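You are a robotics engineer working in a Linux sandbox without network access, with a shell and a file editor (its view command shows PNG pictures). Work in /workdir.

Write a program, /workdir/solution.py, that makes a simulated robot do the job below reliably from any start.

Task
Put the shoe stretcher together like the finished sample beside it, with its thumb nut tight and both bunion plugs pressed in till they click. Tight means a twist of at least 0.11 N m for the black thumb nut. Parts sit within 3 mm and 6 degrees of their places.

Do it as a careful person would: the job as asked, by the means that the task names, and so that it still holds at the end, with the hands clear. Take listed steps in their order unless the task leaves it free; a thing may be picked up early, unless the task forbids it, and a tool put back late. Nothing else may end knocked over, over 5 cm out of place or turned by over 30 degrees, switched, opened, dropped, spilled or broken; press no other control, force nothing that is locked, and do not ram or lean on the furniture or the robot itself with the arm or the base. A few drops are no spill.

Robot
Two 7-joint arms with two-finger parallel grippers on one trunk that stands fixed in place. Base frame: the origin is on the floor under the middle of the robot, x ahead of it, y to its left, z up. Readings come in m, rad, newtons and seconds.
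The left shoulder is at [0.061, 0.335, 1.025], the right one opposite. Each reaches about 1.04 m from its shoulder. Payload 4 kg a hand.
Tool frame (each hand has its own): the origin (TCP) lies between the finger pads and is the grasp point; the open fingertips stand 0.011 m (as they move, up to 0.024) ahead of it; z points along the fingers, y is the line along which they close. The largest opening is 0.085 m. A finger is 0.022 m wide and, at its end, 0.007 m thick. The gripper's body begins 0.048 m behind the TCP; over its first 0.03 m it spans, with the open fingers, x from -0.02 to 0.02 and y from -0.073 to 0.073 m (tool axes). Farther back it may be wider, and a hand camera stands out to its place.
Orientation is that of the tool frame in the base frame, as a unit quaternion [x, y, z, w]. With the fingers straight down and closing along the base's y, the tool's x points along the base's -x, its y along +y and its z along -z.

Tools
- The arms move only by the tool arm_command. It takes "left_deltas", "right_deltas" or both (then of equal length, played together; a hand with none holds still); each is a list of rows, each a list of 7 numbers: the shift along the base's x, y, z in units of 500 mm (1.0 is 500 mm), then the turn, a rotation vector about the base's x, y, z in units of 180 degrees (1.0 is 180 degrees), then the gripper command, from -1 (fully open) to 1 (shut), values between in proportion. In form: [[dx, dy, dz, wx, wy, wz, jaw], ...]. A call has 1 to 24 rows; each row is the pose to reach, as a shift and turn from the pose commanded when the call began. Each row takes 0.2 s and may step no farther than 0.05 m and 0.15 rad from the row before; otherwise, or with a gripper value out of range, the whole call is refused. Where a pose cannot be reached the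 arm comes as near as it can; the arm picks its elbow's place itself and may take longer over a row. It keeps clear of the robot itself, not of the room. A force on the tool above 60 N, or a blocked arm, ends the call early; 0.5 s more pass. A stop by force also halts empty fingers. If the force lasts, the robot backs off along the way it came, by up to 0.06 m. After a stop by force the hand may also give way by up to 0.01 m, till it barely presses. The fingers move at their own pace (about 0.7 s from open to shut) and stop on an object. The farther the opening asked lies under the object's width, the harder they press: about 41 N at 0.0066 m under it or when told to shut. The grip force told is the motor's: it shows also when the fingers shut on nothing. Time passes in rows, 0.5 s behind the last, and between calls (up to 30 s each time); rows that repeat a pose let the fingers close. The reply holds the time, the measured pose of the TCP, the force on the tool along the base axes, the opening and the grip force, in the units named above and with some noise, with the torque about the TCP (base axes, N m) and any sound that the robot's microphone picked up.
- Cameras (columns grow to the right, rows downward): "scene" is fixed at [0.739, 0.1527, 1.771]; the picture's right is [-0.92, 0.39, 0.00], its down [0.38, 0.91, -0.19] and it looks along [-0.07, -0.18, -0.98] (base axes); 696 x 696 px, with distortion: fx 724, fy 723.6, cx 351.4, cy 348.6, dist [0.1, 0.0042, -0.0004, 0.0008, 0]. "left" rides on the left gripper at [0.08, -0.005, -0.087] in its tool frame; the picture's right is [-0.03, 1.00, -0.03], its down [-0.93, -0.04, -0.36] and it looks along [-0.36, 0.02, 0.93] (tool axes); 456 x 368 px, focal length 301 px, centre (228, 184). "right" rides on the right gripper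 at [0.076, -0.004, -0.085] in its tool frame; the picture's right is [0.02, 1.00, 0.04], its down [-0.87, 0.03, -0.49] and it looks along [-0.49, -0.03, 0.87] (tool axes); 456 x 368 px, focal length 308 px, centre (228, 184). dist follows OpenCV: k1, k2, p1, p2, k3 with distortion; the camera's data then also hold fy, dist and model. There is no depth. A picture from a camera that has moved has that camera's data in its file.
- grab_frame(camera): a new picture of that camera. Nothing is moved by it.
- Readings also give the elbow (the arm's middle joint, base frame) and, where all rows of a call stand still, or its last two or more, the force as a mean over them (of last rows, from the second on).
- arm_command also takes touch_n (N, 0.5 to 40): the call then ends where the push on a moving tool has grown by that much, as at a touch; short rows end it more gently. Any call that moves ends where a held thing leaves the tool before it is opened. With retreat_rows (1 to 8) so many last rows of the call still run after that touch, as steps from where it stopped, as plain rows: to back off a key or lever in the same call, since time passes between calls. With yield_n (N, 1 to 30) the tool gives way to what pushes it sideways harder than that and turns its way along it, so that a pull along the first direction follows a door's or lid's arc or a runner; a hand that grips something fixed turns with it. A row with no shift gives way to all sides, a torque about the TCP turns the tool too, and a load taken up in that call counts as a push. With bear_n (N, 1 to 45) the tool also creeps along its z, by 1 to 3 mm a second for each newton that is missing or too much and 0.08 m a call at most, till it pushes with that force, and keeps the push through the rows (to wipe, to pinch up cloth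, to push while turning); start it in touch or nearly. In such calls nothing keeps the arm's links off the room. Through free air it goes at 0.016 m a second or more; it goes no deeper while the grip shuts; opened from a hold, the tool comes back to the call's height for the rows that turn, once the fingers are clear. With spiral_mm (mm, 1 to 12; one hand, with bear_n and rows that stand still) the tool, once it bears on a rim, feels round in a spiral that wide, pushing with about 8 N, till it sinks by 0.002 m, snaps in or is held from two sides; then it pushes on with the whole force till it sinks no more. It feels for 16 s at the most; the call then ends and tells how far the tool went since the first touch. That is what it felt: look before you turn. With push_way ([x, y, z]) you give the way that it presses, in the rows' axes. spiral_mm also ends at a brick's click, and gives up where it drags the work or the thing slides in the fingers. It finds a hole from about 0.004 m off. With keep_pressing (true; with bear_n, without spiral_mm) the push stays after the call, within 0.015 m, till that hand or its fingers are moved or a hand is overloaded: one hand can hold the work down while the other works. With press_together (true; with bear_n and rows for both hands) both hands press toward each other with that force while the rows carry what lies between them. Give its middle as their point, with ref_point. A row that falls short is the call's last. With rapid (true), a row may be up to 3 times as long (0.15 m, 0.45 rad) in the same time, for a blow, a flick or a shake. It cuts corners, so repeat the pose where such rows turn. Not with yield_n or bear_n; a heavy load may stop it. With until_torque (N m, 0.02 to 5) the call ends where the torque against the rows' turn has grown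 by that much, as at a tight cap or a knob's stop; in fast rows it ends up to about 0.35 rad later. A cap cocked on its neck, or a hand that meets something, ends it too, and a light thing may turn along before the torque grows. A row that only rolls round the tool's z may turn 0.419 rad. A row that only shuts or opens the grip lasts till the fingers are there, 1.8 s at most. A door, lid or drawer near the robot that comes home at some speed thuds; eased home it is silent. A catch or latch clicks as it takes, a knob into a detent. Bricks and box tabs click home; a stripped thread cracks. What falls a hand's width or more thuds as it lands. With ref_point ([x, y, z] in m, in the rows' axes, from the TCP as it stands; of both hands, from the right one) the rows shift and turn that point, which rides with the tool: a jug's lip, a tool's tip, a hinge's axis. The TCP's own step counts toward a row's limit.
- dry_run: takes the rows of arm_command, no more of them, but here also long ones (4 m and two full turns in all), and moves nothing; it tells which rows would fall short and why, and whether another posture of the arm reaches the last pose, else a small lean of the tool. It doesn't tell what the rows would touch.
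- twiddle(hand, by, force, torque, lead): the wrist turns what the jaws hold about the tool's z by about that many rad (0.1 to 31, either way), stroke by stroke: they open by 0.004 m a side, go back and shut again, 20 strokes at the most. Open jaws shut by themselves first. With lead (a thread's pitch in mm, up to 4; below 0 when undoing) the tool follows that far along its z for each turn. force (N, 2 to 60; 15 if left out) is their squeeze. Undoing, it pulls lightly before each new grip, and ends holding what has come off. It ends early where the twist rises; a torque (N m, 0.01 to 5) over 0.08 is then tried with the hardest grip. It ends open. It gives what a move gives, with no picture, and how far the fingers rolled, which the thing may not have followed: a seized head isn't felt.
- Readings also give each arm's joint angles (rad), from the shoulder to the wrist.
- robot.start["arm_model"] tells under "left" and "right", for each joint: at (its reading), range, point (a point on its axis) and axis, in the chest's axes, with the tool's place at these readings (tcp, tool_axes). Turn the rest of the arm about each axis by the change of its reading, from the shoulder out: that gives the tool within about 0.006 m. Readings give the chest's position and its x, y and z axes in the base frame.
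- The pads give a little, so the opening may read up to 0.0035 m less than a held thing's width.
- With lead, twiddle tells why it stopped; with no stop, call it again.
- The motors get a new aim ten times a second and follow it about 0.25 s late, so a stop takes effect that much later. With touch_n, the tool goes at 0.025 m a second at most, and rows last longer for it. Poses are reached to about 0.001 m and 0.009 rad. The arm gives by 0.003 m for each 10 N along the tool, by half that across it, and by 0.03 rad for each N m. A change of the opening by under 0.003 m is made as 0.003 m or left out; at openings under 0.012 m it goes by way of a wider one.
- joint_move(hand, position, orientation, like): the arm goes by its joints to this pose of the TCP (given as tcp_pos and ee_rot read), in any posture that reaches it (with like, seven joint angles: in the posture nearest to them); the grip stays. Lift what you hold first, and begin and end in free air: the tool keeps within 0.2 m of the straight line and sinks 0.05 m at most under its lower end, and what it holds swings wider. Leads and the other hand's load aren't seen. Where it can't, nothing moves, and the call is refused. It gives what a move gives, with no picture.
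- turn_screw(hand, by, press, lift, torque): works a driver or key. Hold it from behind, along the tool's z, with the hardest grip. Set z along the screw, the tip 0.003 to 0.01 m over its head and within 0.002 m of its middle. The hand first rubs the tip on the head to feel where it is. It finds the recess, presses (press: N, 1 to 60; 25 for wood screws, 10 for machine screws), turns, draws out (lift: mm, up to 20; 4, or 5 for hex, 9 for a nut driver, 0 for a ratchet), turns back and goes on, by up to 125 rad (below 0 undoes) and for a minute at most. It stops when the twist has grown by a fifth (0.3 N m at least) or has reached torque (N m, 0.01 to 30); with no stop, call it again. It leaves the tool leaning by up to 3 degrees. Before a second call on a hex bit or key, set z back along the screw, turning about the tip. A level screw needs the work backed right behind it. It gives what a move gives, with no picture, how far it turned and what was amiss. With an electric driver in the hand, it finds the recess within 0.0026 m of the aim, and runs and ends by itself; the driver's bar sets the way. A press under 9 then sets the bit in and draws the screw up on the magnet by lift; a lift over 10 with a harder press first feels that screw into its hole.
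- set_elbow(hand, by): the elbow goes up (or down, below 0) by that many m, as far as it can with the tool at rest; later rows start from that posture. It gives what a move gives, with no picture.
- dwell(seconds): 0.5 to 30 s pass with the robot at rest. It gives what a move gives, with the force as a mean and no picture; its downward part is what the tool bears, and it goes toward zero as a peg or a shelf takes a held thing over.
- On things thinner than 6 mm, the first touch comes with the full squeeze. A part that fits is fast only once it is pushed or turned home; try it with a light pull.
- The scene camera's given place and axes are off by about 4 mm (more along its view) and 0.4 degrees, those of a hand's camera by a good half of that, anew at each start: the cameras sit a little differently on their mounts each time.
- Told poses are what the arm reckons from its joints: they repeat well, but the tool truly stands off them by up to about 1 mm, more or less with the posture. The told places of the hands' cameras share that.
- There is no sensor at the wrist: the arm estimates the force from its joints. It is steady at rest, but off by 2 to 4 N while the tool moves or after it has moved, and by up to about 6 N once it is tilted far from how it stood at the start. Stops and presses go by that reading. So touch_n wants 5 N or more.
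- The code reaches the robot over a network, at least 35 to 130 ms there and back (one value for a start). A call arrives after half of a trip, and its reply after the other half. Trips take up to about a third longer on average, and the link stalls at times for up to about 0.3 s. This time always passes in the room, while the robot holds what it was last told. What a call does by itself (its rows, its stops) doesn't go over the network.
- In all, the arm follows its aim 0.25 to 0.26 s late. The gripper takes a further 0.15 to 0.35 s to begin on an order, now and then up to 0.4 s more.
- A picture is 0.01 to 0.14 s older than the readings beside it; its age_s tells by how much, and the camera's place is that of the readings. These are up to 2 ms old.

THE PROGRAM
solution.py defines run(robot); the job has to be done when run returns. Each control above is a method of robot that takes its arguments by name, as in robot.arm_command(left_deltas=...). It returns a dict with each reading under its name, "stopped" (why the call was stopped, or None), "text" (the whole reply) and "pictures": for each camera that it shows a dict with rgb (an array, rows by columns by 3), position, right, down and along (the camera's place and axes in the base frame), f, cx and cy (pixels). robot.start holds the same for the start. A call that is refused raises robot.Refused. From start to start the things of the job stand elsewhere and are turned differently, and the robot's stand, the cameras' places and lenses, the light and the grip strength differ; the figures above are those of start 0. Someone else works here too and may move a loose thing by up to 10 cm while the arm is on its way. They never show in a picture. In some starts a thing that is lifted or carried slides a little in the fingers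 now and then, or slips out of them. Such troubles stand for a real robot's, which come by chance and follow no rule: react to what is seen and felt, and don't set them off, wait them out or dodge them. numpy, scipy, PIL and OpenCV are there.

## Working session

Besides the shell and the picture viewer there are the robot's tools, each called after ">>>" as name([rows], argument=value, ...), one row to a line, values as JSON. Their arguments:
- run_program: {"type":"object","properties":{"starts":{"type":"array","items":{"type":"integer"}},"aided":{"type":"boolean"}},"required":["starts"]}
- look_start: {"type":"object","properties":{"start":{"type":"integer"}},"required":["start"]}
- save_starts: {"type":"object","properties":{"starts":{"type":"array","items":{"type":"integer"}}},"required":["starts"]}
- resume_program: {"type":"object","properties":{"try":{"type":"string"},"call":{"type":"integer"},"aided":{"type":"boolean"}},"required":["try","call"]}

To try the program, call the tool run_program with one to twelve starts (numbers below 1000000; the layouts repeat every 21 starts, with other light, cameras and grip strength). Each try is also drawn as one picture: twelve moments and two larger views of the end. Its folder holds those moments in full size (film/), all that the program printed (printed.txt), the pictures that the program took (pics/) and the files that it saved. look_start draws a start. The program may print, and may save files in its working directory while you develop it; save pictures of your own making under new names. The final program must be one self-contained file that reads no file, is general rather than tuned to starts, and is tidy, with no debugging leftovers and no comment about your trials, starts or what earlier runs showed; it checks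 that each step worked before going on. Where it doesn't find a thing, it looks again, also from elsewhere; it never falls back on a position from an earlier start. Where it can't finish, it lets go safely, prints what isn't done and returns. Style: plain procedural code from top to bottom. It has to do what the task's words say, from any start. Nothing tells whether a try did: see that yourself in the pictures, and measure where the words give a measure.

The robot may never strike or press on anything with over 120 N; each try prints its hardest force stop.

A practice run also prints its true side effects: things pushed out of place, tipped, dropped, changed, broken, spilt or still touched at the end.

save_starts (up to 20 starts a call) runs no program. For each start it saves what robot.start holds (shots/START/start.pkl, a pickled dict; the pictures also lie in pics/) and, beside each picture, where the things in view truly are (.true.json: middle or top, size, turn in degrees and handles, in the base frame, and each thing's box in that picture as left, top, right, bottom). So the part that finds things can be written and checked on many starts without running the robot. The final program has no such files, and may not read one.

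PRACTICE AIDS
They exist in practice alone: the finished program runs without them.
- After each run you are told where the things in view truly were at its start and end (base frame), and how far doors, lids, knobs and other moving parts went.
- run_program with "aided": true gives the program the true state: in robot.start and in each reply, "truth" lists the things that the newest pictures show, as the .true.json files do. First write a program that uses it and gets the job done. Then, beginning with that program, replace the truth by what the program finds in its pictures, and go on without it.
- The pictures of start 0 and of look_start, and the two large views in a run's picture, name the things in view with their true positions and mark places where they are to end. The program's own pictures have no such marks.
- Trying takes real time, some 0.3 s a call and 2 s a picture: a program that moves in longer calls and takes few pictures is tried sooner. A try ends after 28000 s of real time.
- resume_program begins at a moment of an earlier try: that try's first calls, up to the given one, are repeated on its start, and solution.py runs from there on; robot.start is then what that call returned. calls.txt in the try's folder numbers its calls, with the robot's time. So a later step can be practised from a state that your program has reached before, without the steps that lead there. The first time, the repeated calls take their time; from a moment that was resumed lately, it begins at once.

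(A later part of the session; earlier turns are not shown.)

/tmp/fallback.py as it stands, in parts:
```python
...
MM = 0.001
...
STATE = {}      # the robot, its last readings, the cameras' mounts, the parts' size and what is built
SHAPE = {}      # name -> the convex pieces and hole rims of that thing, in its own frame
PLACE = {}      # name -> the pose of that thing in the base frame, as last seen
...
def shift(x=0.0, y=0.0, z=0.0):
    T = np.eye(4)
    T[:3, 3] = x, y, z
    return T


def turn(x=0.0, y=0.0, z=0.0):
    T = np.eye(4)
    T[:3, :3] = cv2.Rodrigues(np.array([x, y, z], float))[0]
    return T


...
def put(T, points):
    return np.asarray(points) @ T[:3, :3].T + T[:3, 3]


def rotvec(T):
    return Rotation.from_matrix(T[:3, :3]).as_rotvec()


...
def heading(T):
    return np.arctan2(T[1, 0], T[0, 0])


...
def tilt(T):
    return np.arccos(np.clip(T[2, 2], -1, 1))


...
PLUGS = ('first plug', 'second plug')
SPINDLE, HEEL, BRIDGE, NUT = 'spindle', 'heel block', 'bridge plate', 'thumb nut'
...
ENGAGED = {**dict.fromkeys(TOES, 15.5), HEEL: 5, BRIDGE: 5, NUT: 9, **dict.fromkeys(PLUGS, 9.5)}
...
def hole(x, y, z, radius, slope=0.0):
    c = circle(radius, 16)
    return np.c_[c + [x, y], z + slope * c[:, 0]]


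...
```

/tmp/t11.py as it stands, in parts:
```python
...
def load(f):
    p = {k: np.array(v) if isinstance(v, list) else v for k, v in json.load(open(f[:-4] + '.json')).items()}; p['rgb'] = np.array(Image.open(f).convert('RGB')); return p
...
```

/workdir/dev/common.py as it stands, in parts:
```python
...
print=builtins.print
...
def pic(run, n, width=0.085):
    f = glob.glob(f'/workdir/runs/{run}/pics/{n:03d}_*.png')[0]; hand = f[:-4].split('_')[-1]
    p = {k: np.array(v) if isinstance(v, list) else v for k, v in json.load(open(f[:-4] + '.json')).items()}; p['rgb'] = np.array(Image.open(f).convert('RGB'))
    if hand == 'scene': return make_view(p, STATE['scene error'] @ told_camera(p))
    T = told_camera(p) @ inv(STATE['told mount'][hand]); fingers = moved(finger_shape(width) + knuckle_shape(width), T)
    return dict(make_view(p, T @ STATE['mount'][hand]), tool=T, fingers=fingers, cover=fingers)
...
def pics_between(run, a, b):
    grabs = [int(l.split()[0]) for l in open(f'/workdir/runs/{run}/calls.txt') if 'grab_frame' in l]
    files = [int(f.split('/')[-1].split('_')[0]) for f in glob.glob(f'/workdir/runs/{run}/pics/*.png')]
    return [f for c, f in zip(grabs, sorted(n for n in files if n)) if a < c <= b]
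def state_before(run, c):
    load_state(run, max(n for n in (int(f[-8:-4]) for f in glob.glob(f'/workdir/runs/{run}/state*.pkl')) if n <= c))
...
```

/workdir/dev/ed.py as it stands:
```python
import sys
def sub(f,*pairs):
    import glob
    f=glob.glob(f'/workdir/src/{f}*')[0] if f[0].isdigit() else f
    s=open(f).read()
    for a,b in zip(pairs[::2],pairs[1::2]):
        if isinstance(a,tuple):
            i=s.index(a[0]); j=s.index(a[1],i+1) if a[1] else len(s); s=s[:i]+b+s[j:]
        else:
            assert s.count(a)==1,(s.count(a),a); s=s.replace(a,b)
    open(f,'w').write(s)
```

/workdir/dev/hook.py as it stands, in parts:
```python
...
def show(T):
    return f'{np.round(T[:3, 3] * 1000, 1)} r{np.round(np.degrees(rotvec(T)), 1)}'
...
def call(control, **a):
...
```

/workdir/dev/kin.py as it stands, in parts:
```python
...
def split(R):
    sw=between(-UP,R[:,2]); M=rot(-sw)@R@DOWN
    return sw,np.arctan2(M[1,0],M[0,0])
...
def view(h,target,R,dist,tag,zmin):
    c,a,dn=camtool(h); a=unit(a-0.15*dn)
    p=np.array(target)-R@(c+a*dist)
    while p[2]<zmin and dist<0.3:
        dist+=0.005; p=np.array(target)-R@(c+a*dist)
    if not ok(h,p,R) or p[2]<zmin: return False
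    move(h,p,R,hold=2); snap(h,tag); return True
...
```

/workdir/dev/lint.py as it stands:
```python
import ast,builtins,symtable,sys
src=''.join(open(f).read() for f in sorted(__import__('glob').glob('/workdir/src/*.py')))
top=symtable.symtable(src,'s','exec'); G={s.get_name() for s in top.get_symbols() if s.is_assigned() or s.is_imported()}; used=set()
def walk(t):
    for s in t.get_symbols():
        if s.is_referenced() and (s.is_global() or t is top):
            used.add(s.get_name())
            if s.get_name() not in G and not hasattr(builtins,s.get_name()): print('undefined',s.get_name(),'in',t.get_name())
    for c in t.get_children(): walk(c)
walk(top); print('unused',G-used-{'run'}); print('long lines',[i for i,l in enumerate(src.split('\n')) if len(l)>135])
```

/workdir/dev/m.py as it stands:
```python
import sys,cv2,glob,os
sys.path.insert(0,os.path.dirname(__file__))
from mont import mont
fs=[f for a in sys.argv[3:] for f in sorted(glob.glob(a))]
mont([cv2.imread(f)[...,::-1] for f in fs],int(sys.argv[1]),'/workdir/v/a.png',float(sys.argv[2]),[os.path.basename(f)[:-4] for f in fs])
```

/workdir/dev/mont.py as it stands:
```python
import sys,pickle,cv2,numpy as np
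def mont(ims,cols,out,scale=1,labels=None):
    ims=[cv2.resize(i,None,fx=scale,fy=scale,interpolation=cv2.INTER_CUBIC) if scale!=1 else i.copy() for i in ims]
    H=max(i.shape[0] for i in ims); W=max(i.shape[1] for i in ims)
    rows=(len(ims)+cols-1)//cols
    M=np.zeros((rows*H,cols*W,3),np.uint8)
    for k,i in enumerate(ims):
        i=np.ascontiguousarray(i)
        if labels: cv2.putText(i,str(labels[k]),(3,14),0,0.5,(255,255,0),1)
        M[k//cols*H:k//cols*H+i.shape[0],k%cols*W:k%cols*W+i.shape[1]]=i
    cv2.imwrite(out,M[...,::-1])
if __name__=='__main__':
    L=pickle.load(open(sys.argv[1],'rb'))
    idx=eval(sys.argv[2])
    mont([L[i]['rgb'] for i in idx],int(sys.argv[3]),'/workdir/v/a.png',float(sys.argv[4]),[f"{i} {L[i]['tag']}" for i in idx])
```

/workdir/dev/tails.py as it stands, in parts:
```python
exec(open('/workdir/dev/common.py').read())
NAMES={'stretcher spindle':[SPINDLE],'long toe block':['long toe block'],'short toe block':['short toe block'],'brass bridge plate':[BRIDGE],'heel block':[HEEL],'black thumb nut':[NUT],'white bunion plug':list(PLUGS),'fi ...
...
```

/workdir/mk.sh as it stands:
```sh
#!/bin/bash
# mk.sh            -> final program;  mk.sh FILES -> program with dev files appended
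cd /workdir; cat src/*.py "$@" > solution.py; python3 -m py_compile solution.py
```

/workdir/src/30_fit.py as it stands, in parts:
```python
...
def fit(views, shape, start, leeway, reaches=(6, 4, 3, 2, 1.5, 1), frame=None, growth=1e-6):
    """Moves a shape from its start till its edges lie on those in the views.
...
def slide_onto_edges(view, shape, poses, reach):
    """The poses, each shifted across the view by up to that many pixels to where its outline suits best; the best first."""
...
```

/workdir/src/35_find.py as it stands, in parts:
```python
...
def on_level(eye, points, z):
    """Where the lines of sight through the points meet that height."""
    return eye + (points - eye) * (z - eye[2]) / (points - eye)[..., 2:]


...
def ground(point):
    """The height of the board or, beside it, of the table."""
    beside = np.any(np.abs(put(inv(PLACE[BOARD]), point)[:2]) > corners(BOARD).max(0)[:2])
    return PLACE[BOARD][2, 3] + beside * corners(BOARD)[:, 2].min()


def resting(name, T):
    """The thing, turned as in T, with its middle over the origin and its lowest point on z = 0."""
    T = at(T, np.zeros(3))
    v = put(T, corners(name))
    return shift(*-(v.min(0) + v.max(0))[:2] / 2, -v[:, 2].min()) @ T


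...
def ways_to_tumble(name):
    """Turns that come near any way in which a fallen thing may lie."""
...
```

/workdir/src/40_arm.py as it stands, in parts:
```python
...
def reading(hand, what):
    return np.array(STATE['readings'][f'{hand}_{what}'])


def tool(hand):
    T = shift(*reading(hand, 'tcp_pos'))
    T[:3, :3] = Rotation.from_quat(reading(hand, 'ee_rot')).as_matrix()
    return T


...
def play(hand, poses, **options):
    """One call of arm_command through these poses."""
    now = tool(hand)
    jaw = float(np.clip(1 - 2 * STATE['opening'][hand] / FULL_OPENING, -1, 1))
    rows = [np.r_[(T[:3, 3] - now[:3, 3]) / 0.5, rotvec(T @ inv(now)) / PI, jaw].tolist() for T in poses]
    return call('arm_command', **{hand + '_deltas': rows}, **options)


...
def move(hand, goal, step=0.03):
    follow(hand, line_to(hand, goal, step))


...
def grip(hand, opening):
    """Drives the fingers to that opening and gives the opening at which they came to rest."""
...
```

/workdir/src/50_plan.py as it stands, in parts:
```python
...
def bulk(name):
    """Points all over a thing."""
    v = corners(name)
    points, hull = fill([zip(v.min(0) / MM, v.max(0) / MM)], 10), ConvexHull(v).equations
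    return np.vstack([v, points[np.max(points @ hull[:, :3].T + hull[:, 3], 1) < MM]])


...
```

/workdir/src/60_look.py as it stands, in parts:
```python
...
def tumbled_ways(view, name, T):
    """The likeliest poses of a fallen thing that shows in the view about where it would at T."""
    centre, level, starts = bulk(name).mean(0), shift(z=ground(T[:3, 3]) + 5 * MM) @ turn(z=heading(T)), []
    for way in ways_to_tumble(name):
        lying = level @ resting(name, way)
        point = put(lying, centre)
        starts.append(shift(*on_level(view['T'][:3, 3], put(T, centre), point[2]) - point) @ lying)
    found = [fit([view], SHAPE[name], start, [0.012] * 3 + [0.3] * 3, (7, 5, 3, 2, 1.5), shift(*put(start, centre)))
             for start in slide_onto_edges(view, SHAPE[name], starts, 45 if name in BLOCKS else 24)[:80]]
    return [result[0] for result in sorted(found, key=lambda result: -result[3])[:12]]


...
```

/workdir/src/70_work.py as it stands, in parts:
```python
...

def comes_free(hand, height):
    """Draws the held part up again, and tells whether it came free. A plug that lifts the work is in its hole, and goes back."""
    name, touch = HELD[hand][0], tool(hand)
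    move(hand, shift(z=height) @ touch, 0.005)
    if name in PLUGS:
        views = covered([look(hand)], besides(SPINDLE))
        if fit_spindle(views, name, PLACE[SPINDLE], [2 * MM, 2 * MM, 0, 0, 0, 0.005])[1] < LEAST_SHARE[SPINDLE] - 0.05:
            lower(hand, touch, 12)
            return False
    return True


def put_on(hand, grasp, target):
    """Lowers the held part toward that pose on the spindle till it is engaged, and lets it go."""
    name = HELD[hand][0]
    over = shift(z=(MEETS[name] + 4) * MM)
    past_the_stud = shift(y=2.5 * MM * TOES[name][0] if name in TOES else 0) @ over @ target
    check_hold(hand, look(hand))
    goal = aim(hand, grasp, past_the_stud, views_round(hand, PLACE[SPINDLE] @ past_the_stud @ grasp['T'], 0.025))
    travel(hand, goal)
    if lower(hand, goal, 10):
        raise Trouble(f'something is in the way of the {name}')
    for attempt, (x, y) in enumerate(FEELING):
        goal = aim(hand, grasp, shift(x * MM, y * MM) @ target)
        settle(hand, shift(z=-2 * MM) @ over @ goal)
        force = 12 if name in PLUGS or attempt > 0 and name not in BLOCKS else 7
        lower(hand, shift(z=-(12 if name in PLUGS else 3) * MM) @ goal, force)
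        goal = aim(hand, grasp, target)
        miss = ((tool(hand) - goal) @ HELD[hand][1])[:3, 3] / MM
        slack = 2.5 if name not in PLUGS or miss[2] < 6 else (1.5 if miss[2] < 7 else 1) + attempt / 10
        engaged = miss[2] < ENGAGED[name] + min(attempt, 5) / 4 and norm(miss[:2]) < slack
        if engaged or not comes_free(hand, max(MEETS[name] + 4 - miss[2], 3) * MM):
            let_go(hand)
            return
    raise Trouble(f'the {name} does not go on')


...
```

```bash
cd /workdir && cat > /tmp/t3.py <<'P'
exec(open('/workdir/dev/common.py').read())
cases=pickle.load(open('/tmp/cases.pkl','rb')); rng=np.random.default_rng(1); ims=[]
for run,name,c0,c,T,sh in [c for c in cases if c[1]==HEEL and tilt(c[4])>0.1]:
    state_before(run,c0); PLACE.pop(name,None); ns=pics_between(run,c,c+20)[:3]; views=[pic(run,n) for n in ns]; view=views[-1]
    for k in range(4):
        p=put(T,bulk(name).mean(0))[:2]+rng.normal(0,0.008,2)
        R=turn(z=rng.uniform(0,6.3))@resting(name,turn()); R=shift(*(p-put(R,bulk(name).mean(0))[:2]),ground(T[:3,3]))@R
        centre, level, starts = bulk(name).mean(0), shift(z=ground(R[:3, 3]) + 5 * MM) @ turn(z=heading(R)), []
        for way in ways_to_tumble(name):
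            lying = level @ resting(name, way); point = put(lying, centre)
            starts.append(shift(*on_level(view['T'][:3, 3], put(R, centre), min(point[2],level[2,3]+float(sys.argv[1]))) - point) @ lying)
        S=slide_onto_edges(view, SHAPE[name], starts, 45)[:240]
        F=[fit([view], SHAPE[name], start, [0.012] * 3 + [0.3] * 3, eval(sys.argv[2]), shift(*put(start, centre))) for start in S]
        good=[i for i,f in enumerate(F) if norm(rotvec(f[0]@inv(T)))<0.2]; order=list(np.argsort([-f[3] for f in F]))
        print(sys.argv[1],run[-6:],(good[:1],min([order.index(g) for g in good],default=None)),end=' ')
    print(flush=True)
P
(python3 /tmp/t3.py 1 "(7,5,3,2,1.5)" > /tmp/o1 & python3 /tmp/t3.py 0.023 "(10,7,5,3,2,1.5)" >/tmp/o2; wait; cat /tmp/o1 /tmp/o2 | sed 's/ [0-9.]* [0-9]\{6\}//g')
```

```text
1 300010 ([0], 0) ([107], 0) ([16], 0) ([27], 0) 
1 511005 ([0], 0) ([0], 0) ([], None) ([0], 0) 
1 511006 ([9], 2) ([0], 0) ([0], 1) ([0], 0) 
1 900027 ([43], 3) ([3], 0) ([0], 41) ([28], 38) 
1 900027 ([], None) ([], None) ([29], 235) ([191], 1) 
0.023 300010 ([0], 0) ([10], 0) ([1], 0) ([27], 0) 
0.023 511005 ([2], 0) ([0], 0) ([], None) ([10], 0) 
0.023 511006 ([5], 0) ([2], 0) ([0], 20) ([0], 0) 
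0.023 900027 ([0], 0) ([0], 0) ([0], 0) ([0], 0) 
0.023 900027 ([129], 0) ([1], 0) ([190], 0) ([12], 0) 
```

```bash
cd /workdir && cat > /tmp/e1.py <<'P'
exec(open('dev/ed.py').read())
sub('60',"put(T, centre), point[2]) - point)","put(T, centre), min(point[2], level[2, 3] + 0.023)) - point)",
"(7, 5, 3, 2, 1.5), shift(*put(start, centre)))","(10, 7, 5, 3, 2, 1.5), shift(*put(start, centre)))","24)[:80]]","24)[:160]]")
sub('70',"def comes_free(hand, height):",'''def is_engaged(name, miss, attempt):
    """Whether a part that has stopped that far (mm) from its seat is on its pins, rod or stud, or in its hole."""
    slack = 4 if name not in PLUGS else 2.5 if miss[2] < 6 else (1.5 if miss[2] < 7 else 1) + attempt / 10
    return norm(miss[:2]) < slack and miss[2] < ENGAGED[name] + (0 if name == NUT else min(attempt, 5) / 4)


def comes_free(hand, height):''',
("        slack = 2.5 if name not in PLUGS or","not comes_free(hand, max("),"        if is_engaged(name, miss, attempt) or ")
P
python3 /tmp/e1.py; ./mk.sh; python3 dev/lint.py; sed -n 572,581p runs/056_start760003/calls.txt; cat > /tmp/x1.py <<'P'
def rep(tag, r, hand='right'):
    builtins.print(tag, np.round((tool(hand) - T0)[:3, 3] * 1000, 1), np.degrees(rotvec(tool(hand) @ inv(T0))).round(1), reading(hand, 'ft_force'), [l[:230] for l in r['text'].split('\n') if not l.startswith(('left', 'right', 'chest', 'clock'))])
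def run(robot):
    global T0
    STATE.update(robot=robot, readings=dict(robot.start), opening={'right': 0.0011, 'left': 0.085}, clicked=False)
    hand = 'right'; T0 = tool(hand); builtins.print(show(T0), reading(hand, 'ft_force'))
    call('grab_frame', camera=hand)
    rep('spiral', play(hand, [tool(hand)] * 3, bear_n=14, spiral_mm=2, push_way=[0, 0, -1]))
    rep('dwell', call('dwell', seconds=0.5)); call('grab_frame', camera=hand)
    grip(hand, reading(hand, 'gripper_width') + 6.5 * MM); rep('open', call('dwell', seconds=0.5)); call('grab_frame', camera=hand)
    move(hand, shift(z=0.025) @ tool(hand), 0.005); rep('up', call('dwell', seconds=0.5)); call('grab_frame', camera=hand)
P
./mk.sh dev/hook.py /tmp/x1.py; python3 -c "import solution"
```

```text
unused set()
long lines []
572 1111.9 s grab_frame
573 1113.0 s arm_command
574 1114.0 s arm_command
575 1114.9 s arm_command
576 1115.9 s arm_command
577 1117.9 s arm_command
578 1119.0 s dwell
579 1119.0 s grab_frame
580 1120.5 s arm_command
581 1122.5 s arm_command
```

>>> resume_program(try="056_start760003", call=579)

```text
start 760003: the program ran to its end; ended at 1144 s after 10 calls; force stops 0; side effects: none; picture: runs/057_start760003/film.png
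truly, at the start (base frame, m): stretcher spindle middle [0.684, 0.067, 0.764], turned -98.0 degrees; long toe block middle [0.652, -0.172, 0.752], turned 91.0 degrees; short toe block middle [0.751, -0.179, 0.752], turned 45.0 degrees; brass bridge plate middle [0.57, 0.198, 0.737], turned 179.0 degrees; heel block middle [0.586, 0.401, 0.757], turned 94.0 degrees; black thumb nut middle [0.529, 0.113, 0.739], turned -75.0 degrees; white bunion plug middle [0.6, 0.044, 0.74], turned -79.0 degrees; white bunion plug middle [0.552, -0.019, 0.74], turned 139.0 degrees; finished sample stretcher middle [0.798, 0.28, 0.765], turned -86.0 degrees; stretcher work board middle [0.693, 0.083, 0.732], turned -86.0 degrees
truly, at the end (base frame, m): stretcher spindle middle [0.684, 0.087, 0.764], turned -100.0 degrees; long toe block middle [0.687, -0.026, 0.756], turned -101.0 degrees; short toe block middle [0.641, -0.013, 0.756], turned -101.0 degrees; brass bridge plate middle [0.673, 0.027, 0.78], turned -101.0 degrees; heel block middle [0.695, 0.145, 0.757], turned -100.0 degrees; black thumb nut middle [0.673, 0.027, 0.791], turned 151.0 degrees; white bunion plug middle [0.606, 0.045, 0.74], turned 1.0 degrees; white bunion plug middle [0.917, -0.198, 0.729], turned 4.0 degrees; stretcher work board middle [0.693, 0.083, 0.732], turned -86.0 degrees; finished sample stretcher middle [0.798, 0.28, 0.765], turned -86.0 degrees; white left trainer tongue middle [1.001, 0.043, 0.859], turned to 108.6 degrees (shut 0.0, open 150.0); white left trainer middle [1.084, 0.051, 0.802], turned -171.0 degrees
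truly, parts that move: white left trainer tongue turns from 0 (shut) to 150 (open) degrees: 108.6 at the start, 108.6 to 108.6 on the way, 108.6 at the end
[681.8 -68.1 782.3] r[-91.5 -77.5 -64.6] [ 3.  -1.7 -0.9]
spiral [ 0.7 -1.9 -5.8] [0.7 0.1 0.3] [ 2.9 -2.2  7.3] ['the right tool went since the first touch: [0.001, -0.0021, -0.0057]']
dwell [ 0.7 -1.9 -5.8] [0.7 0.1 0.3] [ 2.6 -2.   6.9] []
open [ 0.3 -1.9 -5.7] [0.7 0.1 0.3] [ 2.   0.2 -0.5] []
up [-0.9 -0.1 14.4] [0.2 0.1 1.4] [ 1.7  0.7 -2. ] []
```

```bash
cd /workdir && ls runs/057_start760003/pics | tail; python3 dev/m.py 2 1.6 $(ls runs/057_start760003/pics/*right.png | tail -4)
```

```text
632_right.json
632_right.png
633_right.json
633_right.png
636_right.json
636_right.png
639_right.json
639_right.png
642_right.json
642_right.png
```

View /workdir/v/a.png

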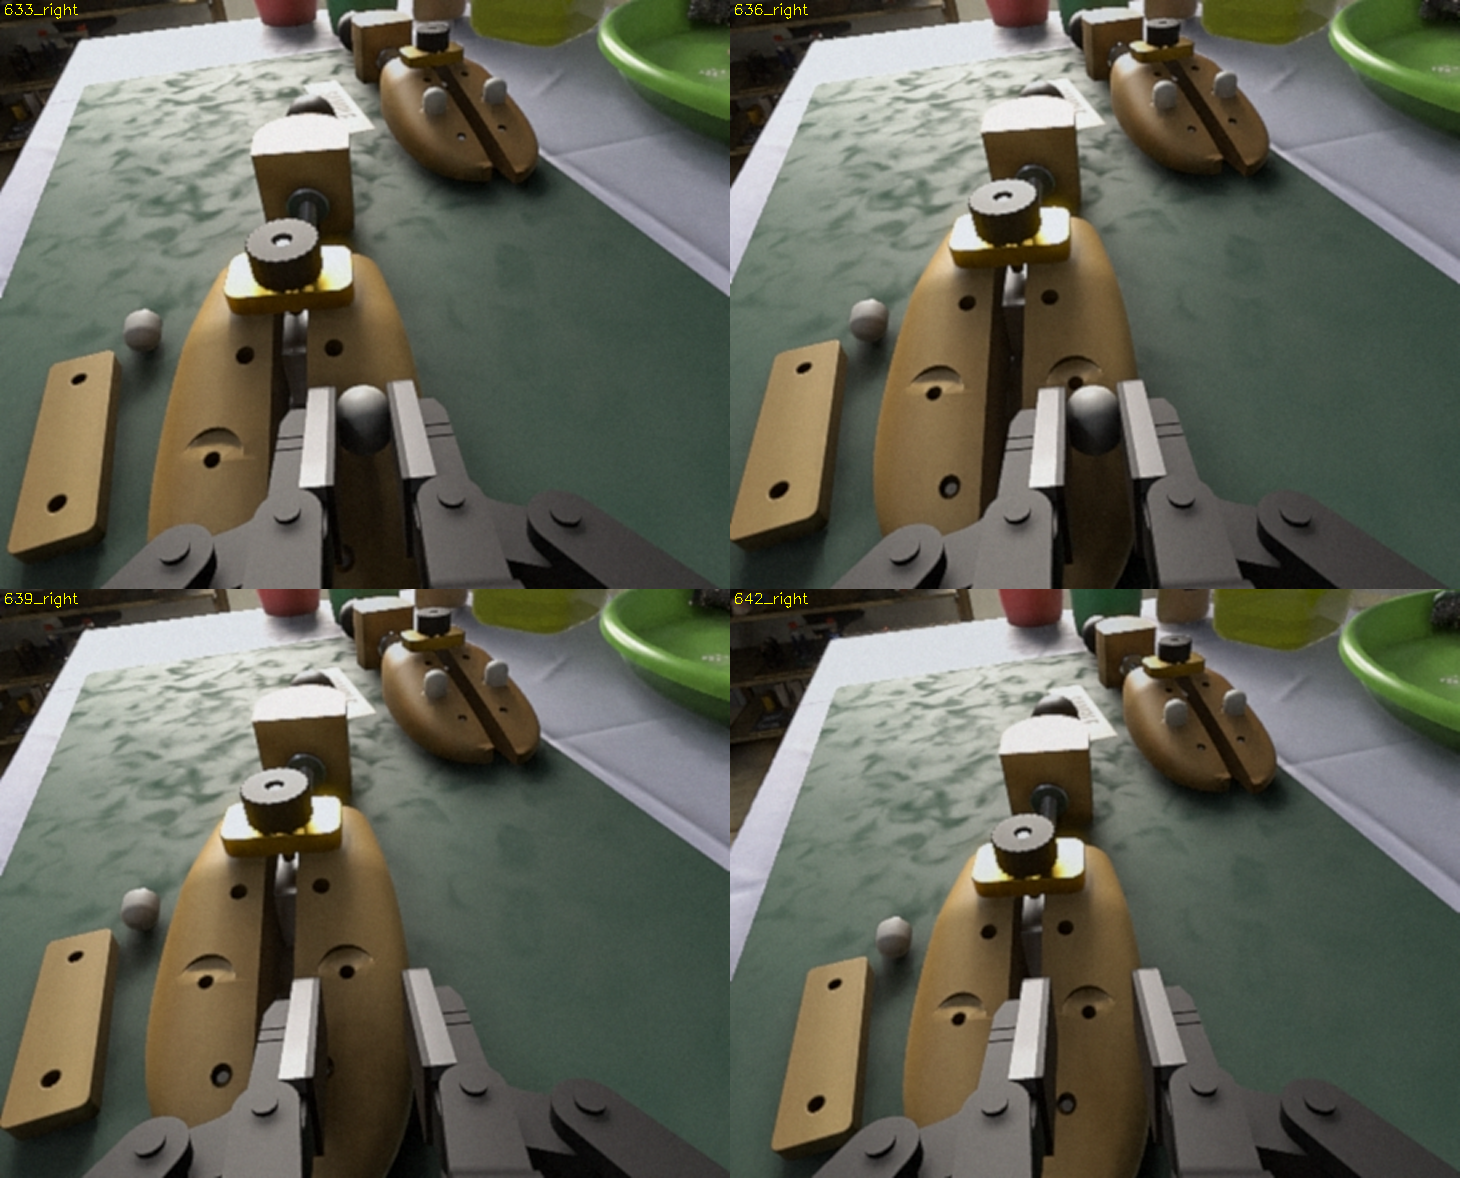

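```bash
cd /workdir && ./mk.sh && python3 dev/lint.py; wc solution.py; cat src/70_work.py
```

```text
unused set()
long lines []
  2111  13864 102106 solution.py
# ---------------------------------------------------------------- handling parts

# Where a part is tried, one place after the other, in mm from where its seat is seen.
FEELING = [(0, 0), (0, 0), (0.7, 0), (-0.7, 0), (0, 0.7), (0, -0.7), (1.1, 1.1), (-1.1, -1.1), (1.1, -1.1), (-1.1, 1.1)]


def take(hand, name, grasp):
    """Shuts the hand on a thing where it lies."""
    free_way_for(hand)
    open_wide(hand)
    views = views_round(hand, shift(z=0.035) @ grasp['pose'] @ grasp['T'], 0.03)
    T, share, *_ = fit(covered(views, besides(name)), SHAPE[name], grasp['pose'], [2 * MM] * 3 + [0, 0, 0.03])
    last_share = fit(covered(views[-1:], besides(name)), SHAPE[name], T, [MM, MM, 0, 0, 0, 0], (1.5, 1))[1]
    if min(share, last_share + 0.1) < least_share(name, T) - 0.08 or apart(T, grasp['pose']) > 5 * MM:
        raise Trouble(f'the {name} has been moved')
    goal = T @ grasp['T']
    STATE['failed grasps'].append(grasp['pose'] @ grasp['T'])
    grip(hand, grasp['opening'])
    settle(hand, shift(z=(tool(hand) - goal)[2, 3]) @ goal)
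    if lower(hand, goal, 8):
        if apart(tool(hand), goal) > 3 * MM:
            raise Trouble(f'something is in the way at the {name}')
        move(hand, shift(z=MM) @ tool(hand))
    hold = inv(tool(hand)) @ T
    if grasp['square'] and name != SPINDLE:
        grip(hand, grasp['width'] + 2 * MM)
    width = grip(hand, max(grasp['width'] - 0.014, 0))
    if abs(width + 1.5 * MM - grasp['width']) > (4 if grasp['square'] else 9) * MM:
        raise Trouble(f'the fingers missed the {name} and shut to {width / MM:.1f} mm')
    STATE.update({'failed grasps': [], 'clicked': False})
    HELD[hand] = name, shift(y=(inv(grasp['T']) - hold)[1, 3]) @ hold
    STATE['last seen'][name] = PLACE.pop(name)
    STATE['taken at'], STATE['first hold'] = tool(hand), HELD[hand][1]


def lift(hand):
    """Lifts the part that was just taken. A heel that has tipped over on the rod is first drawn off along its slot."""
    name, hold = HELD[hand]
    T = tool(hand) @ hold
    if name == HEEL and tilt(T) > 0.2 and norm(middle(HEEL, T) - middle(HEEL, PLACE[SPINDLE] @ seat(HEEL))) < 0.03:
        move(hand, shift(*0.028 * T[:2, 2], 0.028 * max(T[2, 2], 0.04)) @ tool(hand), 0.005)
    move(hand, shift(z=0.02) @ tool(hand), 0.005)


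def as_held(hand):
    """The grasp that the hand has of its load, as the only way to carry it."""
    return {hand: [dict(T=inv(HELD[hand][1]), width=float(reading(hand, 'gripper_width')), cost=0)]}


def check_hold(hand, view):
    """Sees how the part really lies in the fingers. One that has slid far in them has to be taken anew."""
    name, hold = HELD[hand]
    view, first = dict(view, cover=view['fingers']), view['tool'] @ STATE['first hold']
    start, pads = view['tool'] @ hold if name in BLOCKS else first, view['tool'] @ shift(z=0.015)
    leeway = [MM, MM, MM, 0.02, 0.03, 0.02] if name in BLOCKS else [MM, MM, 0.5 * MM, 0.01, 0.02, 0.01]
    T, share, *_ = fit([view], SHAPE[name], start, leeway, frame=pads)
    if name in BLOCKS and share < 0.8:
        for x, z, pitch in itertools.product((-4 * MM, 4 * MM), (-2 * MM, 4 * MM, 10 * MM), (-0.3, -0.15, 0, 0.15, 0.3)):
            slid = pose_change(pads, np.array([x, 0, z, 0, pitch, 0, 0])) @ start
            other, better, *_ = fit([view], SHAPE[name], slid, np.multiply(leeway, [3, 1, 3, 3, 4, 1]),
                                    (10, 7, 5, 3, 2, 1.5, 1, 1), pads)
            if better - 0.1 > share:
                T, share = other, better - 0.1
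    firm = share > (0.55 if name in TOES else 0.35) and apart(T @ inv(first) @ pads, pads) < (6 if name in BLOCKS else 2.5) * MM
    if firm or name in BLOCKS:
        HELD[hand] = name, inv(view['tool']) @ T
    if not firm:
        raise Trouble(f'the {name} has slid in the fingers')


def let_go(hand):
    """Opens the fingers a little and draws them up."""
    if hand in HELD:
        name, hold = HELD.pop(hand)
        PLACE[name] = tool(hand) @ hold
    grip(hand, min(reading(hand, 'gripper_width') + 6.5 * MM, FULL_OPENING))
    move(hand, shift(z=0.025) @ tool(hand), 0.005)


def lay_down(hand, pose):
    """Carries the held part to a free spot and sets it down there."""
    goal = pose @ inv(HELD[hand][1])
    travel(hand, goal)
    if lower(hand, shift(z=-3 * MM) @ goal, 6):
        if apart(tool(hand), goal) > 0.012:
            if HELD[hand][0] in BLOCKS:
                check_hold(hand, look(hand))
            raise Trouble(f'something is in the way under the {HELD[hand][0]}')
        move(hand, shift(z=0.5 * MM) @ tool(hand))
    let_go(hand)


def aim(hand, grasp, target, views=()):
    """Sees the held part and the spindle in the same pictures, and gives the tool's pose that brings the part to the target."""
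    name, views = HELD[hand][0], views or [look(hand)]
    check_hold(hand, views[-1])
    sight_spindle(views, name)
    turned = norm(rotvec(grasp['T'] @ HELD[hand][1])) > 0.08
    if turned and not best_carry(as_held(hand), [shift(z=(LET_GO[name] + 1) * MM) @ PLACE[SPINDLE] @ target], make_relief()):
        raise Trouble(f'the {name} has turned in the fingers')
    return PLACE[SPINDLE] @ target @ inv(HELD[hand][1])


def is_engaged(name, miss, attempt):
    """Whether a part that has stopped that far (mm) from its seat is on its pins, rod or stud, or in its hole."""
    slack = 4 if name not in PLUGS else 2.5 if miss[2] < 6 else (1.5 if miss[2] < 7 else 1) + attempt / 10
    return norm(miss[:2]) < slack and miss[2] < ENGAGED[name] + (0 if name == NUT else min(attempt, 5) / 4)


def comes_free(hand, height):
    """Draws the held part up again, and tells whether it came free. A plug that lifts the work is in its hole, and goes back."""
    name, touch = HELD[hand][0], tool(hand)
    move(hand, shift(z=height) @ touch, 0.005)
    if name in PLUGS:
        views = covered([look(hand)], besides(SPINDLE))
        if fit_spindle(views, name, PLACE[SPINDLE], [2 * MM, 2 * MM, 0, 0, 0, 0.005])[1] < LEAST_SHARE[SPINDLE] - 0.05:
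            lower(hand, touch, 12)
            return False
    return True


def put_on(hand, grasp, target):
    """Lowers the held part toward that pose on the spindle till it is engaged, and lets it go."""
    name = HELD[hand][0]
    over = shift(z=(MEETS[name] + 4) * MM)
    past_the_stud = shift(y=2.5 * MM * TOES[name][0] if name in TOES else 0) @ over @ target
    check_hold(hand, look(hand))
    goal = aim(hand, grasp, past_the_stud, views_round(hand, PLACE[SPINDLE] @ past_the_stud @ grasp['T'], 0.025))
    travel(hand, goal)
    if lower(hand, goal, 10):
        raise Trouble(f'something is in the way of the {name}')
    for attempt, (x, y) in enumerate(FEELING):
        goal = aim(hand, grasp, shift(x * MM, y * MM) @ target)
        settle(hand, shift(z=-2 * MM) @ over @ goal)
        force = 12 if name in PLUGS or attempt > 0 and name not in BLOCKS else 7
        lower(hand, shift(z=-(12 if name in PLUGS else 3) * MM) @ goal, force)
        goal = aim(hand, grasp, target)
        miss = ((tool(hand) - goal) @ HELD[hand][1])[:3, 3] / MM
        if is_engaged(name, miss, attempt) or not comes_free(hand, max(MEETS[name] + 4 - miss[2], 3) * MM):
            let_go(hand)
            return
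    raise Trouble(f'the {name} does not go on')


def put_away(name, room):
    """Takes a loose part away from those points; tells whether there was a way to."""
    inspect(name)
    carry = plan_clearing(name, room)
    if carry:
        hand, grasp, pose = carry
        take(hand, name, grasp)
        lift(hand)
        lay_down(hand, pose)
    return bool(carry)


def slide_spindle(name):
    """Moves the spindle toward where that part can be worked on, or first a loose part that is in its way."""
    plan = plan_slide(name)
    if not plan:
        room = room_for_slide(name)
        if any(gap(taken_up_by(part), room) < 0.02 and put_away(part, room) for part in loose_parts()):
            return
        plan = plan_slide(name, final=False)
    if not plan:
        raise Trouble(f'there is no room to fit the {name}')
    hand, grasp, poses = plan
    riders = {part: inv(PLACE[SPINDLE]) @ PLACE[part] for part in SEAT if over_seat(part)}
    take(hand, SPINDLE, grasp)
    if poses[1:]:
        height, hold = tool(hand)[2, 3], HELD[hand][1]
        play(hand, [shift(z=height - T[2, 3]) @ T for T in poses[1:] @ inv(hold)], touch_n=14)
        let_go(hand)
    else:
        lift(hand)
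        lay_down(hand, poses[0])
    PLACE.update({part: PLACE[SPINDLE] @ T for part, T in riders.items()})
    STATE['measured'].discard(SPINDLE)


def make_room(name):
    """Moves the nearest thing that can be moved away from a part that the fingers cannot get at."""
    room = taken_up_by(name)
    gaps = {other: gap(taken_up_by(other), room) for other in loose_parts() + [SPINDLE] if other != name}
    for other in sorted(gaps, key=gaps.get):
        if other == SPINDLE and gaps[other] < 0.1:
            slide_spindle(name)
            return
        if gaps[other] < 0.045 and put_away(other, room):
            return
    raise Trouble(f'the {name} cannot be taken where it lies')


def bring(name):
    """Takes a loose part one step on: onto the spindle if it can be done, else to where it can."""
    inspect(name)
    if name in PLUGS and over_seat(name):
        return
    carry, direct = plan_carry(name) if workable(name) else (None, False)
    if not carry:
        STATE['failed grasps'].clear()
        if workable(name):
            make_room(name)
        else:
            slide_spindle(name)
        return
    hand, grasp, pose = carry
    target = shift(z=-LET_GO[name] * MM) @ inv(PLACE[SPINDLE]) @ pose
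    take(hand, name, grasp)
    lift(hand)
    if direct:
        put_on(hand, grasp, target)
    else:
        lay_down(hand, pose)


def stand_over(name, hands, grasps, relief):
    """The best of those hands and grasps for work on that part; if none reaches it, the spindle is moved."""
    plan = best_carry(dict.fromkeys(hands, grasps), [shift(z=8 * MM) @ PLACE[SPINDLE]], relief)
    if not plan:
        slide_spindle(name)
        raise Trouble(f'the {name} was out of reach')
    return plan[:2]


def give(hand, force):
    """How far the arm's joints let the tool shift and turn under that force on the fingertips."""
    T = tool(hand)
    joints = np.array([shoulder(hand), reading(hand, 'elbow'), put(T, [0, 0, -WRIST_TO_TCP])])
    turns = np.cross(put(T, [0, 0, 0.02]) - joints, force) / np.array([[1000], [1000], [400]])
    return np.cross(turns, T[:3, 3] - joints).sum(0), turns.sum(0)


def press(hand, force, depth):
    """Pushes straight down, step by step, till something snaps or that force or depth is reached; then eases off."""
    start, rest, pushed, STATE['clicked'] = tool(hand), reading(hand, 'ft_force'), np.zeros(6), False
    for _ in range(30):
        now = tool(hand)
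        step, twist = give(hand, -4 * UP)
        goal = at(turn(*twist) @ start, np.r_[start[:2, 3], now[2, 3]] + step)
        pushed += np.r_[(goal - now)[:3, 3], rotvec(goal @ inv(now))]
        if play(hand, line_to(hand, goal, 1.5 * MM) + [goal] * 2)['stopped']:
            return
        if STATE['clicked'] or (reading(hand, 'ft_force') - rest)[2] > force or (start - tool(hand))[2, 3] > depth:
            break
    now = tool(hand)
    eased = at(turn(*-pushed[3:]) @ now, (2 * now - start)[:3, 3] - pushed[:3])
    play(hand, line_to(hand, eased, 5 * MM) + [eased] * 2)


def press_home(name, error):
    """Presses a part that stands proud down with the shut fingertips."""
    top = (0, 0, 13.7) if name in PLUGS else (0, 0, 49.6) if name == HEEL else (0, 8 * TOES[name][0], 31)
    grasps = upright_grasps(np.add(SEAT[name], top), 0, 0.06 if name in PLUGS else 0.4)
    hand, grasp = stand_over(name, SIDE, grasps, make_relief([name]))
    free_way_for(hand)
    open_wide(hand)
    sight_spindle(views_round(hand, shift(z=error[2, 3] + 0.03) @ PLACE[SPINDLE] @ grasp['T'], 0.03), name)
    goal = shift(z=error[2, 3] + 2 * MM) @ PLACE[SPINDLE] @ grasp['T']
    grip(hand, 0)
    settle(hand, goal)
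    press(hand, 48 if name in PLUGS else 25, error[2, 3] + 6 * MM)
    move(hand, shift(z=0.02) @ goal, 0.006)


def pinch_in_place(name, grasps, turned=0.0):
    """Shuts a hand on a part where it sits on the spindle, turns it back if it is turned by that angle, and lets go."""
    plan = best_carry(dict.fromkeys(SIDE, grasps), [PLACE[SPINDLE]], make_relief([name]))
    if plan:
        hand, grasp, _ = plan
        free_way_for(hand)
        open_wide(hand)
        sight_spindle(views_round(hand, shift(z=0.03) @ PLACE[SPINDLE] @ grasp['T'], 0.03), name)
        goal = PLACE[SPINDLE] @ turn(z=turned) @ grasp['T']
        grip(hand, grasp['width'] + 9 * MM)
        settle(hand, shift(z=0.016) @ goal)
        lower(hand, goal, 6)
        grip(hand, grasp['width'] - 4 * MM)
        if turned:
            move(hand, PLACE[SPINDLE] @ turn(z=-turned) @ inv(PLACE[SPINDLE]) @ tool(hand))
        let_go(hand)


def straighten(name, error):
    """Pinches a plug that leans in its hole upright."""
    yaw = np.arctan2(error[1, 2], error[0, 2]) + PI / 2
    point = np.add(SEAT[name], (0, 0, max(error[2, 3] / MM + 1, 5)))
    pinch_in_place(name, [pinch(point, yaw + half + aside, 0, 15.5, 3 * abs(aside))
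                          for half in (0, PI) for aside in (0, 0.3, -0.3, 0.6, -0.6)])


def refresh(*names):
    """Makes sure of the places of the spindle and of those parts."""
    find(SPINDLE, *names)
    need(SPINDLE, *names)
    if SPINDLE not in STATE['measured'] or HEEL in names:
        inspect(SPINDLE)


def fit_part(name):
    """Does what is next to get a part onto its seat; tells whether it sits there."""
    if not over_seat(name):
        refresh(name)
        bring(name)
    if not over_seat(name):
        return False
    error, room = off_seat(name), (1.5 if name in PLUGS else LET_GO[NUT] + 1.5 if name == NUT else 2.3) * MM
    if name in PLUGS and over_seat(name) and (error[2, 3] > room or not STATE['clicked']):
        if tilt(error) > 0.055 and error[2, 3] > room:
            straighten(name, error)
            error = off_seat(name)
        if over_seat(name) and tilt(error) < 0.09:
            press_home(name, error)
            error, room = off_seat(name), room + MM * STATE['clicked']
    elif name in BLOCKS and over_seat(name) and room < error[2, 3] < 0.016:
        press_home(name, error)
        error = off_seat(name)
    if sits(name, error, room):
        print(f'The {name} {"has clicked home" if name in PLUGS and STATE["clicked"] else "is in its place"}.')
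        set_built(STATE['built'] + [name])
        return True
    if over_seat(name) and name not in PLUGS:
        bring(name)
    return False


def sits(name, error, room):
    angle = 0 if name == NUT else tilt(error) if name in PLUGS else norm(rotvec(error))
    return norm(error[:2, 3]) < 2.8 * MM and error[2, 3] < room and angle < 0.1


def try_twist(hand):
    """Grips the nut and turns it on in small steps; tells whether it stood up to twice the twist that is asked."""
    play(hand, [tool(hand) @ turn(z=0.02 * k) for k in (1, 2, 3)])
    rest = reading(hand, 'ft_torque')[2]
    grip(hand, 0)
    for _ in range(18):
        play(hand, [tool(hand) @ turn(z=0.01 * k) for k in (1, 2)])
        twist = reading(hand, 'ft_torque')[2] - rest
        if twist > 2 * TIGHT:
            print(f'The {NUT} stands a twist of {twist:.2f} N m.')
            return True
    return False


def close_in_on_nut():
    """Sets one hand round the nut, and the other round the knob to keep the spindle from turning along. Gives both."""
    hand, helper = nut_and_knob_hands()
    if not workable(NUT):
        slide_spindle(NUT)
        raise Trouble(f'the {NUT} was out of reach')
    cage, grasp = plan_cage()[1], stand_over(NUT, [hand], upright_grasps(SEAT[NUT] + 2 * UP, 24.7), None)[1]
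    proud = max(nut_off_seat()[2, 3], 0)
    free_way_for(helper)
    open_wide(helper)
    sight_spindle(views_round(helper, shift(z=0.05) @ PLACE[SPINDLE] @ cage['T'], 0.03), NUT)
    grip(helper, cage['width'] + 0.012)
    move(helper, shift(z=0.05) @ PLACE[SPINDLE] @ cage['T'])
    if lower(helper, PLACE[SPINDLE] @ cage['T'], 8):
        raise Trouble('something is in the way at the knob')
    grip(helper, cage['width'] + 1.5 * MM)
    open_wide(hand)
    sight_spindle(views_round(hand, shift(z=proud + 0.03) @ PLACE[SPINDLE] @ grasp['T'], 0.025), NUT)
    goal = shift(z=proud) @ PLACE[SPINDLE] @ grasp['T']
    grip(hand, grasp['width'] + 0.011)
    settle(hand, shift(z=0.015) @ goal)
    if lower(hand, goal, 8):
        raise Trouble('something is in the way at the nut')
    return hand, helper


def run_nut_down():
    """Turns the nut till it stops; tells whether it is tight and down on the bridge plate."""
    hand, helper = close_in_on_nut()
    for _ in range(4):
        if 'stopped' in call('twiddle', hand=hand, by=31, lead=1.0, torque=0.3)['text']:
            break
    tight = try_twist(hand)
    let_go(hand)
    let_go(helper)
    return sits(NUT, nut_off_seat(), 2.3 * MM) and tight


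def square_bridge(turned):
    """Eases the nut, and turns the bridge plate back by that angle."""
    hand, helper = close_in_on_nut()
    call('twiddle', hand=hand, by=-2, lead=-1.0, force=40, torque=0.6)
    let_go(hand)
    let_go(helper)
    set_built([part for part in STATE['built'] if part != BRIDGE])
    ends = [pinch(SEAT[BRIDGE] + 3 * UP, yaw, pitch, 44, 0) for yaw in (0, PI) for pitch in (0, 0.3, -0.3)]
    pinch_in_place(BRIDGE, ends, turned)
    set_built(STATE['built'] + [BRIDGE])


def tighten_nut():
    """Tightens the nut, and sets the bridge plate straight again if it has turned along; tells whether both are right."""
    if NUT not in STATE['built'] and not fit_part(NUT):
        return False
    set_built([*TOES, HEEL, BRIDGE, NUT])
    refresh()
    for allowed in (0.065, 0.08, 0.095):
        if not run_nut_down():
            return False
        turned = bridge_angle()
        if abs(turned) < allowed:
            return True
        print(f'The {BRIDGE} stands {np.degrees(abs(turned)):.0f} degrees askew.')
        square_bridge(turned)
    return False


# ---------------------------------------------------------------- the job

def check_heel():
    """The heel only stands astride the rod, so it is looked at again when all else is done, and put right if need be."""
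    if HEEL in STATE['built']:
        refresh()
        set_built([part for part in STATE['built'] if part != HEEL])
        PLACE[HEEL] = PLACE[SPINDLE] @ seat(HEEL)
    return fit_part(HEEL)


def set_aside(hand):
    """Lays the held part on a free spot, if it can on its usual face."""
    name, hold = HELD[hand]
    origin = STATE['taken at'] @ hold
    carry = plan_stopover(name, usual_face(name), origin, as_held(hand)) or plan_stopover(name, origin, origin, as_held(hand))
    lay_down(hand, carry[2] if carry else origin)


def clear_hands():
    """Sets down what the hands still hold, and takes them out of the work."""
    for hand in sorted(SIDE, key=lambda hand: -tool(hand)[2, 3]):
        for attempt in range(3):
            try:
                if hand in HELD and HELD[hand][0] != SPINDLE:
                    if attempt == 0:
                        set_aside(hand)
                    else:
                        lower(hand, shift(z=PLACE[BOARD][2, 3] - tool(hand)[2, 3]) @ tool(hand), 6)
                if hand in HELD or reading(hand, 'finger_force') > 5:
                    let_go(hand)
                park(hand)
                break
            except Trouble as trouble:
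                print(f'clearing the {hand} hand: {trouble}')


def do_step(step):
    """Works at one step of the job till it is done; tells whether it is."""
    for _ in range(16):
        try:
            if step == 'survey':
                size_up()
                return True
            if fit_part(step) if step in SEAT else tighten_nut() if step == 'tightening' else check_heel():
                return True
        except Trouble as trouble:
            print(f'{step}: {trouble}')
            STATE['measured'].discard(SPINDLE)
            clear_hands()
    return False


def run(robot):
    STATE.update({'robot': robot, 'readings': dict(robot.start), 'opening': dict.fromkeys(SIDE, FULL_OPENING), 'mount': {},
                  'told mount': {}, 'built': [], 'measured': set(), 'tumbled': set(), 'last seen': {}, 'not at': {},
                  'failed grasps': [], 'bare ends': set(), 'clicked': False})
    HELD.clear()
    steps = ['survey', *TOES, HEEL, BRIDGE, NUT, 'tightening']
    while steps and do_step(steps[0]):
        steps.pop(0)
    steps += [step for step in (*PLUGS, 'check of the heel') if steps or not do_step(step)]
    clear_hands()
    print('Not done: ' + ', '.join(steps) if steps else 'The shoe stretcher is put together.')
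```

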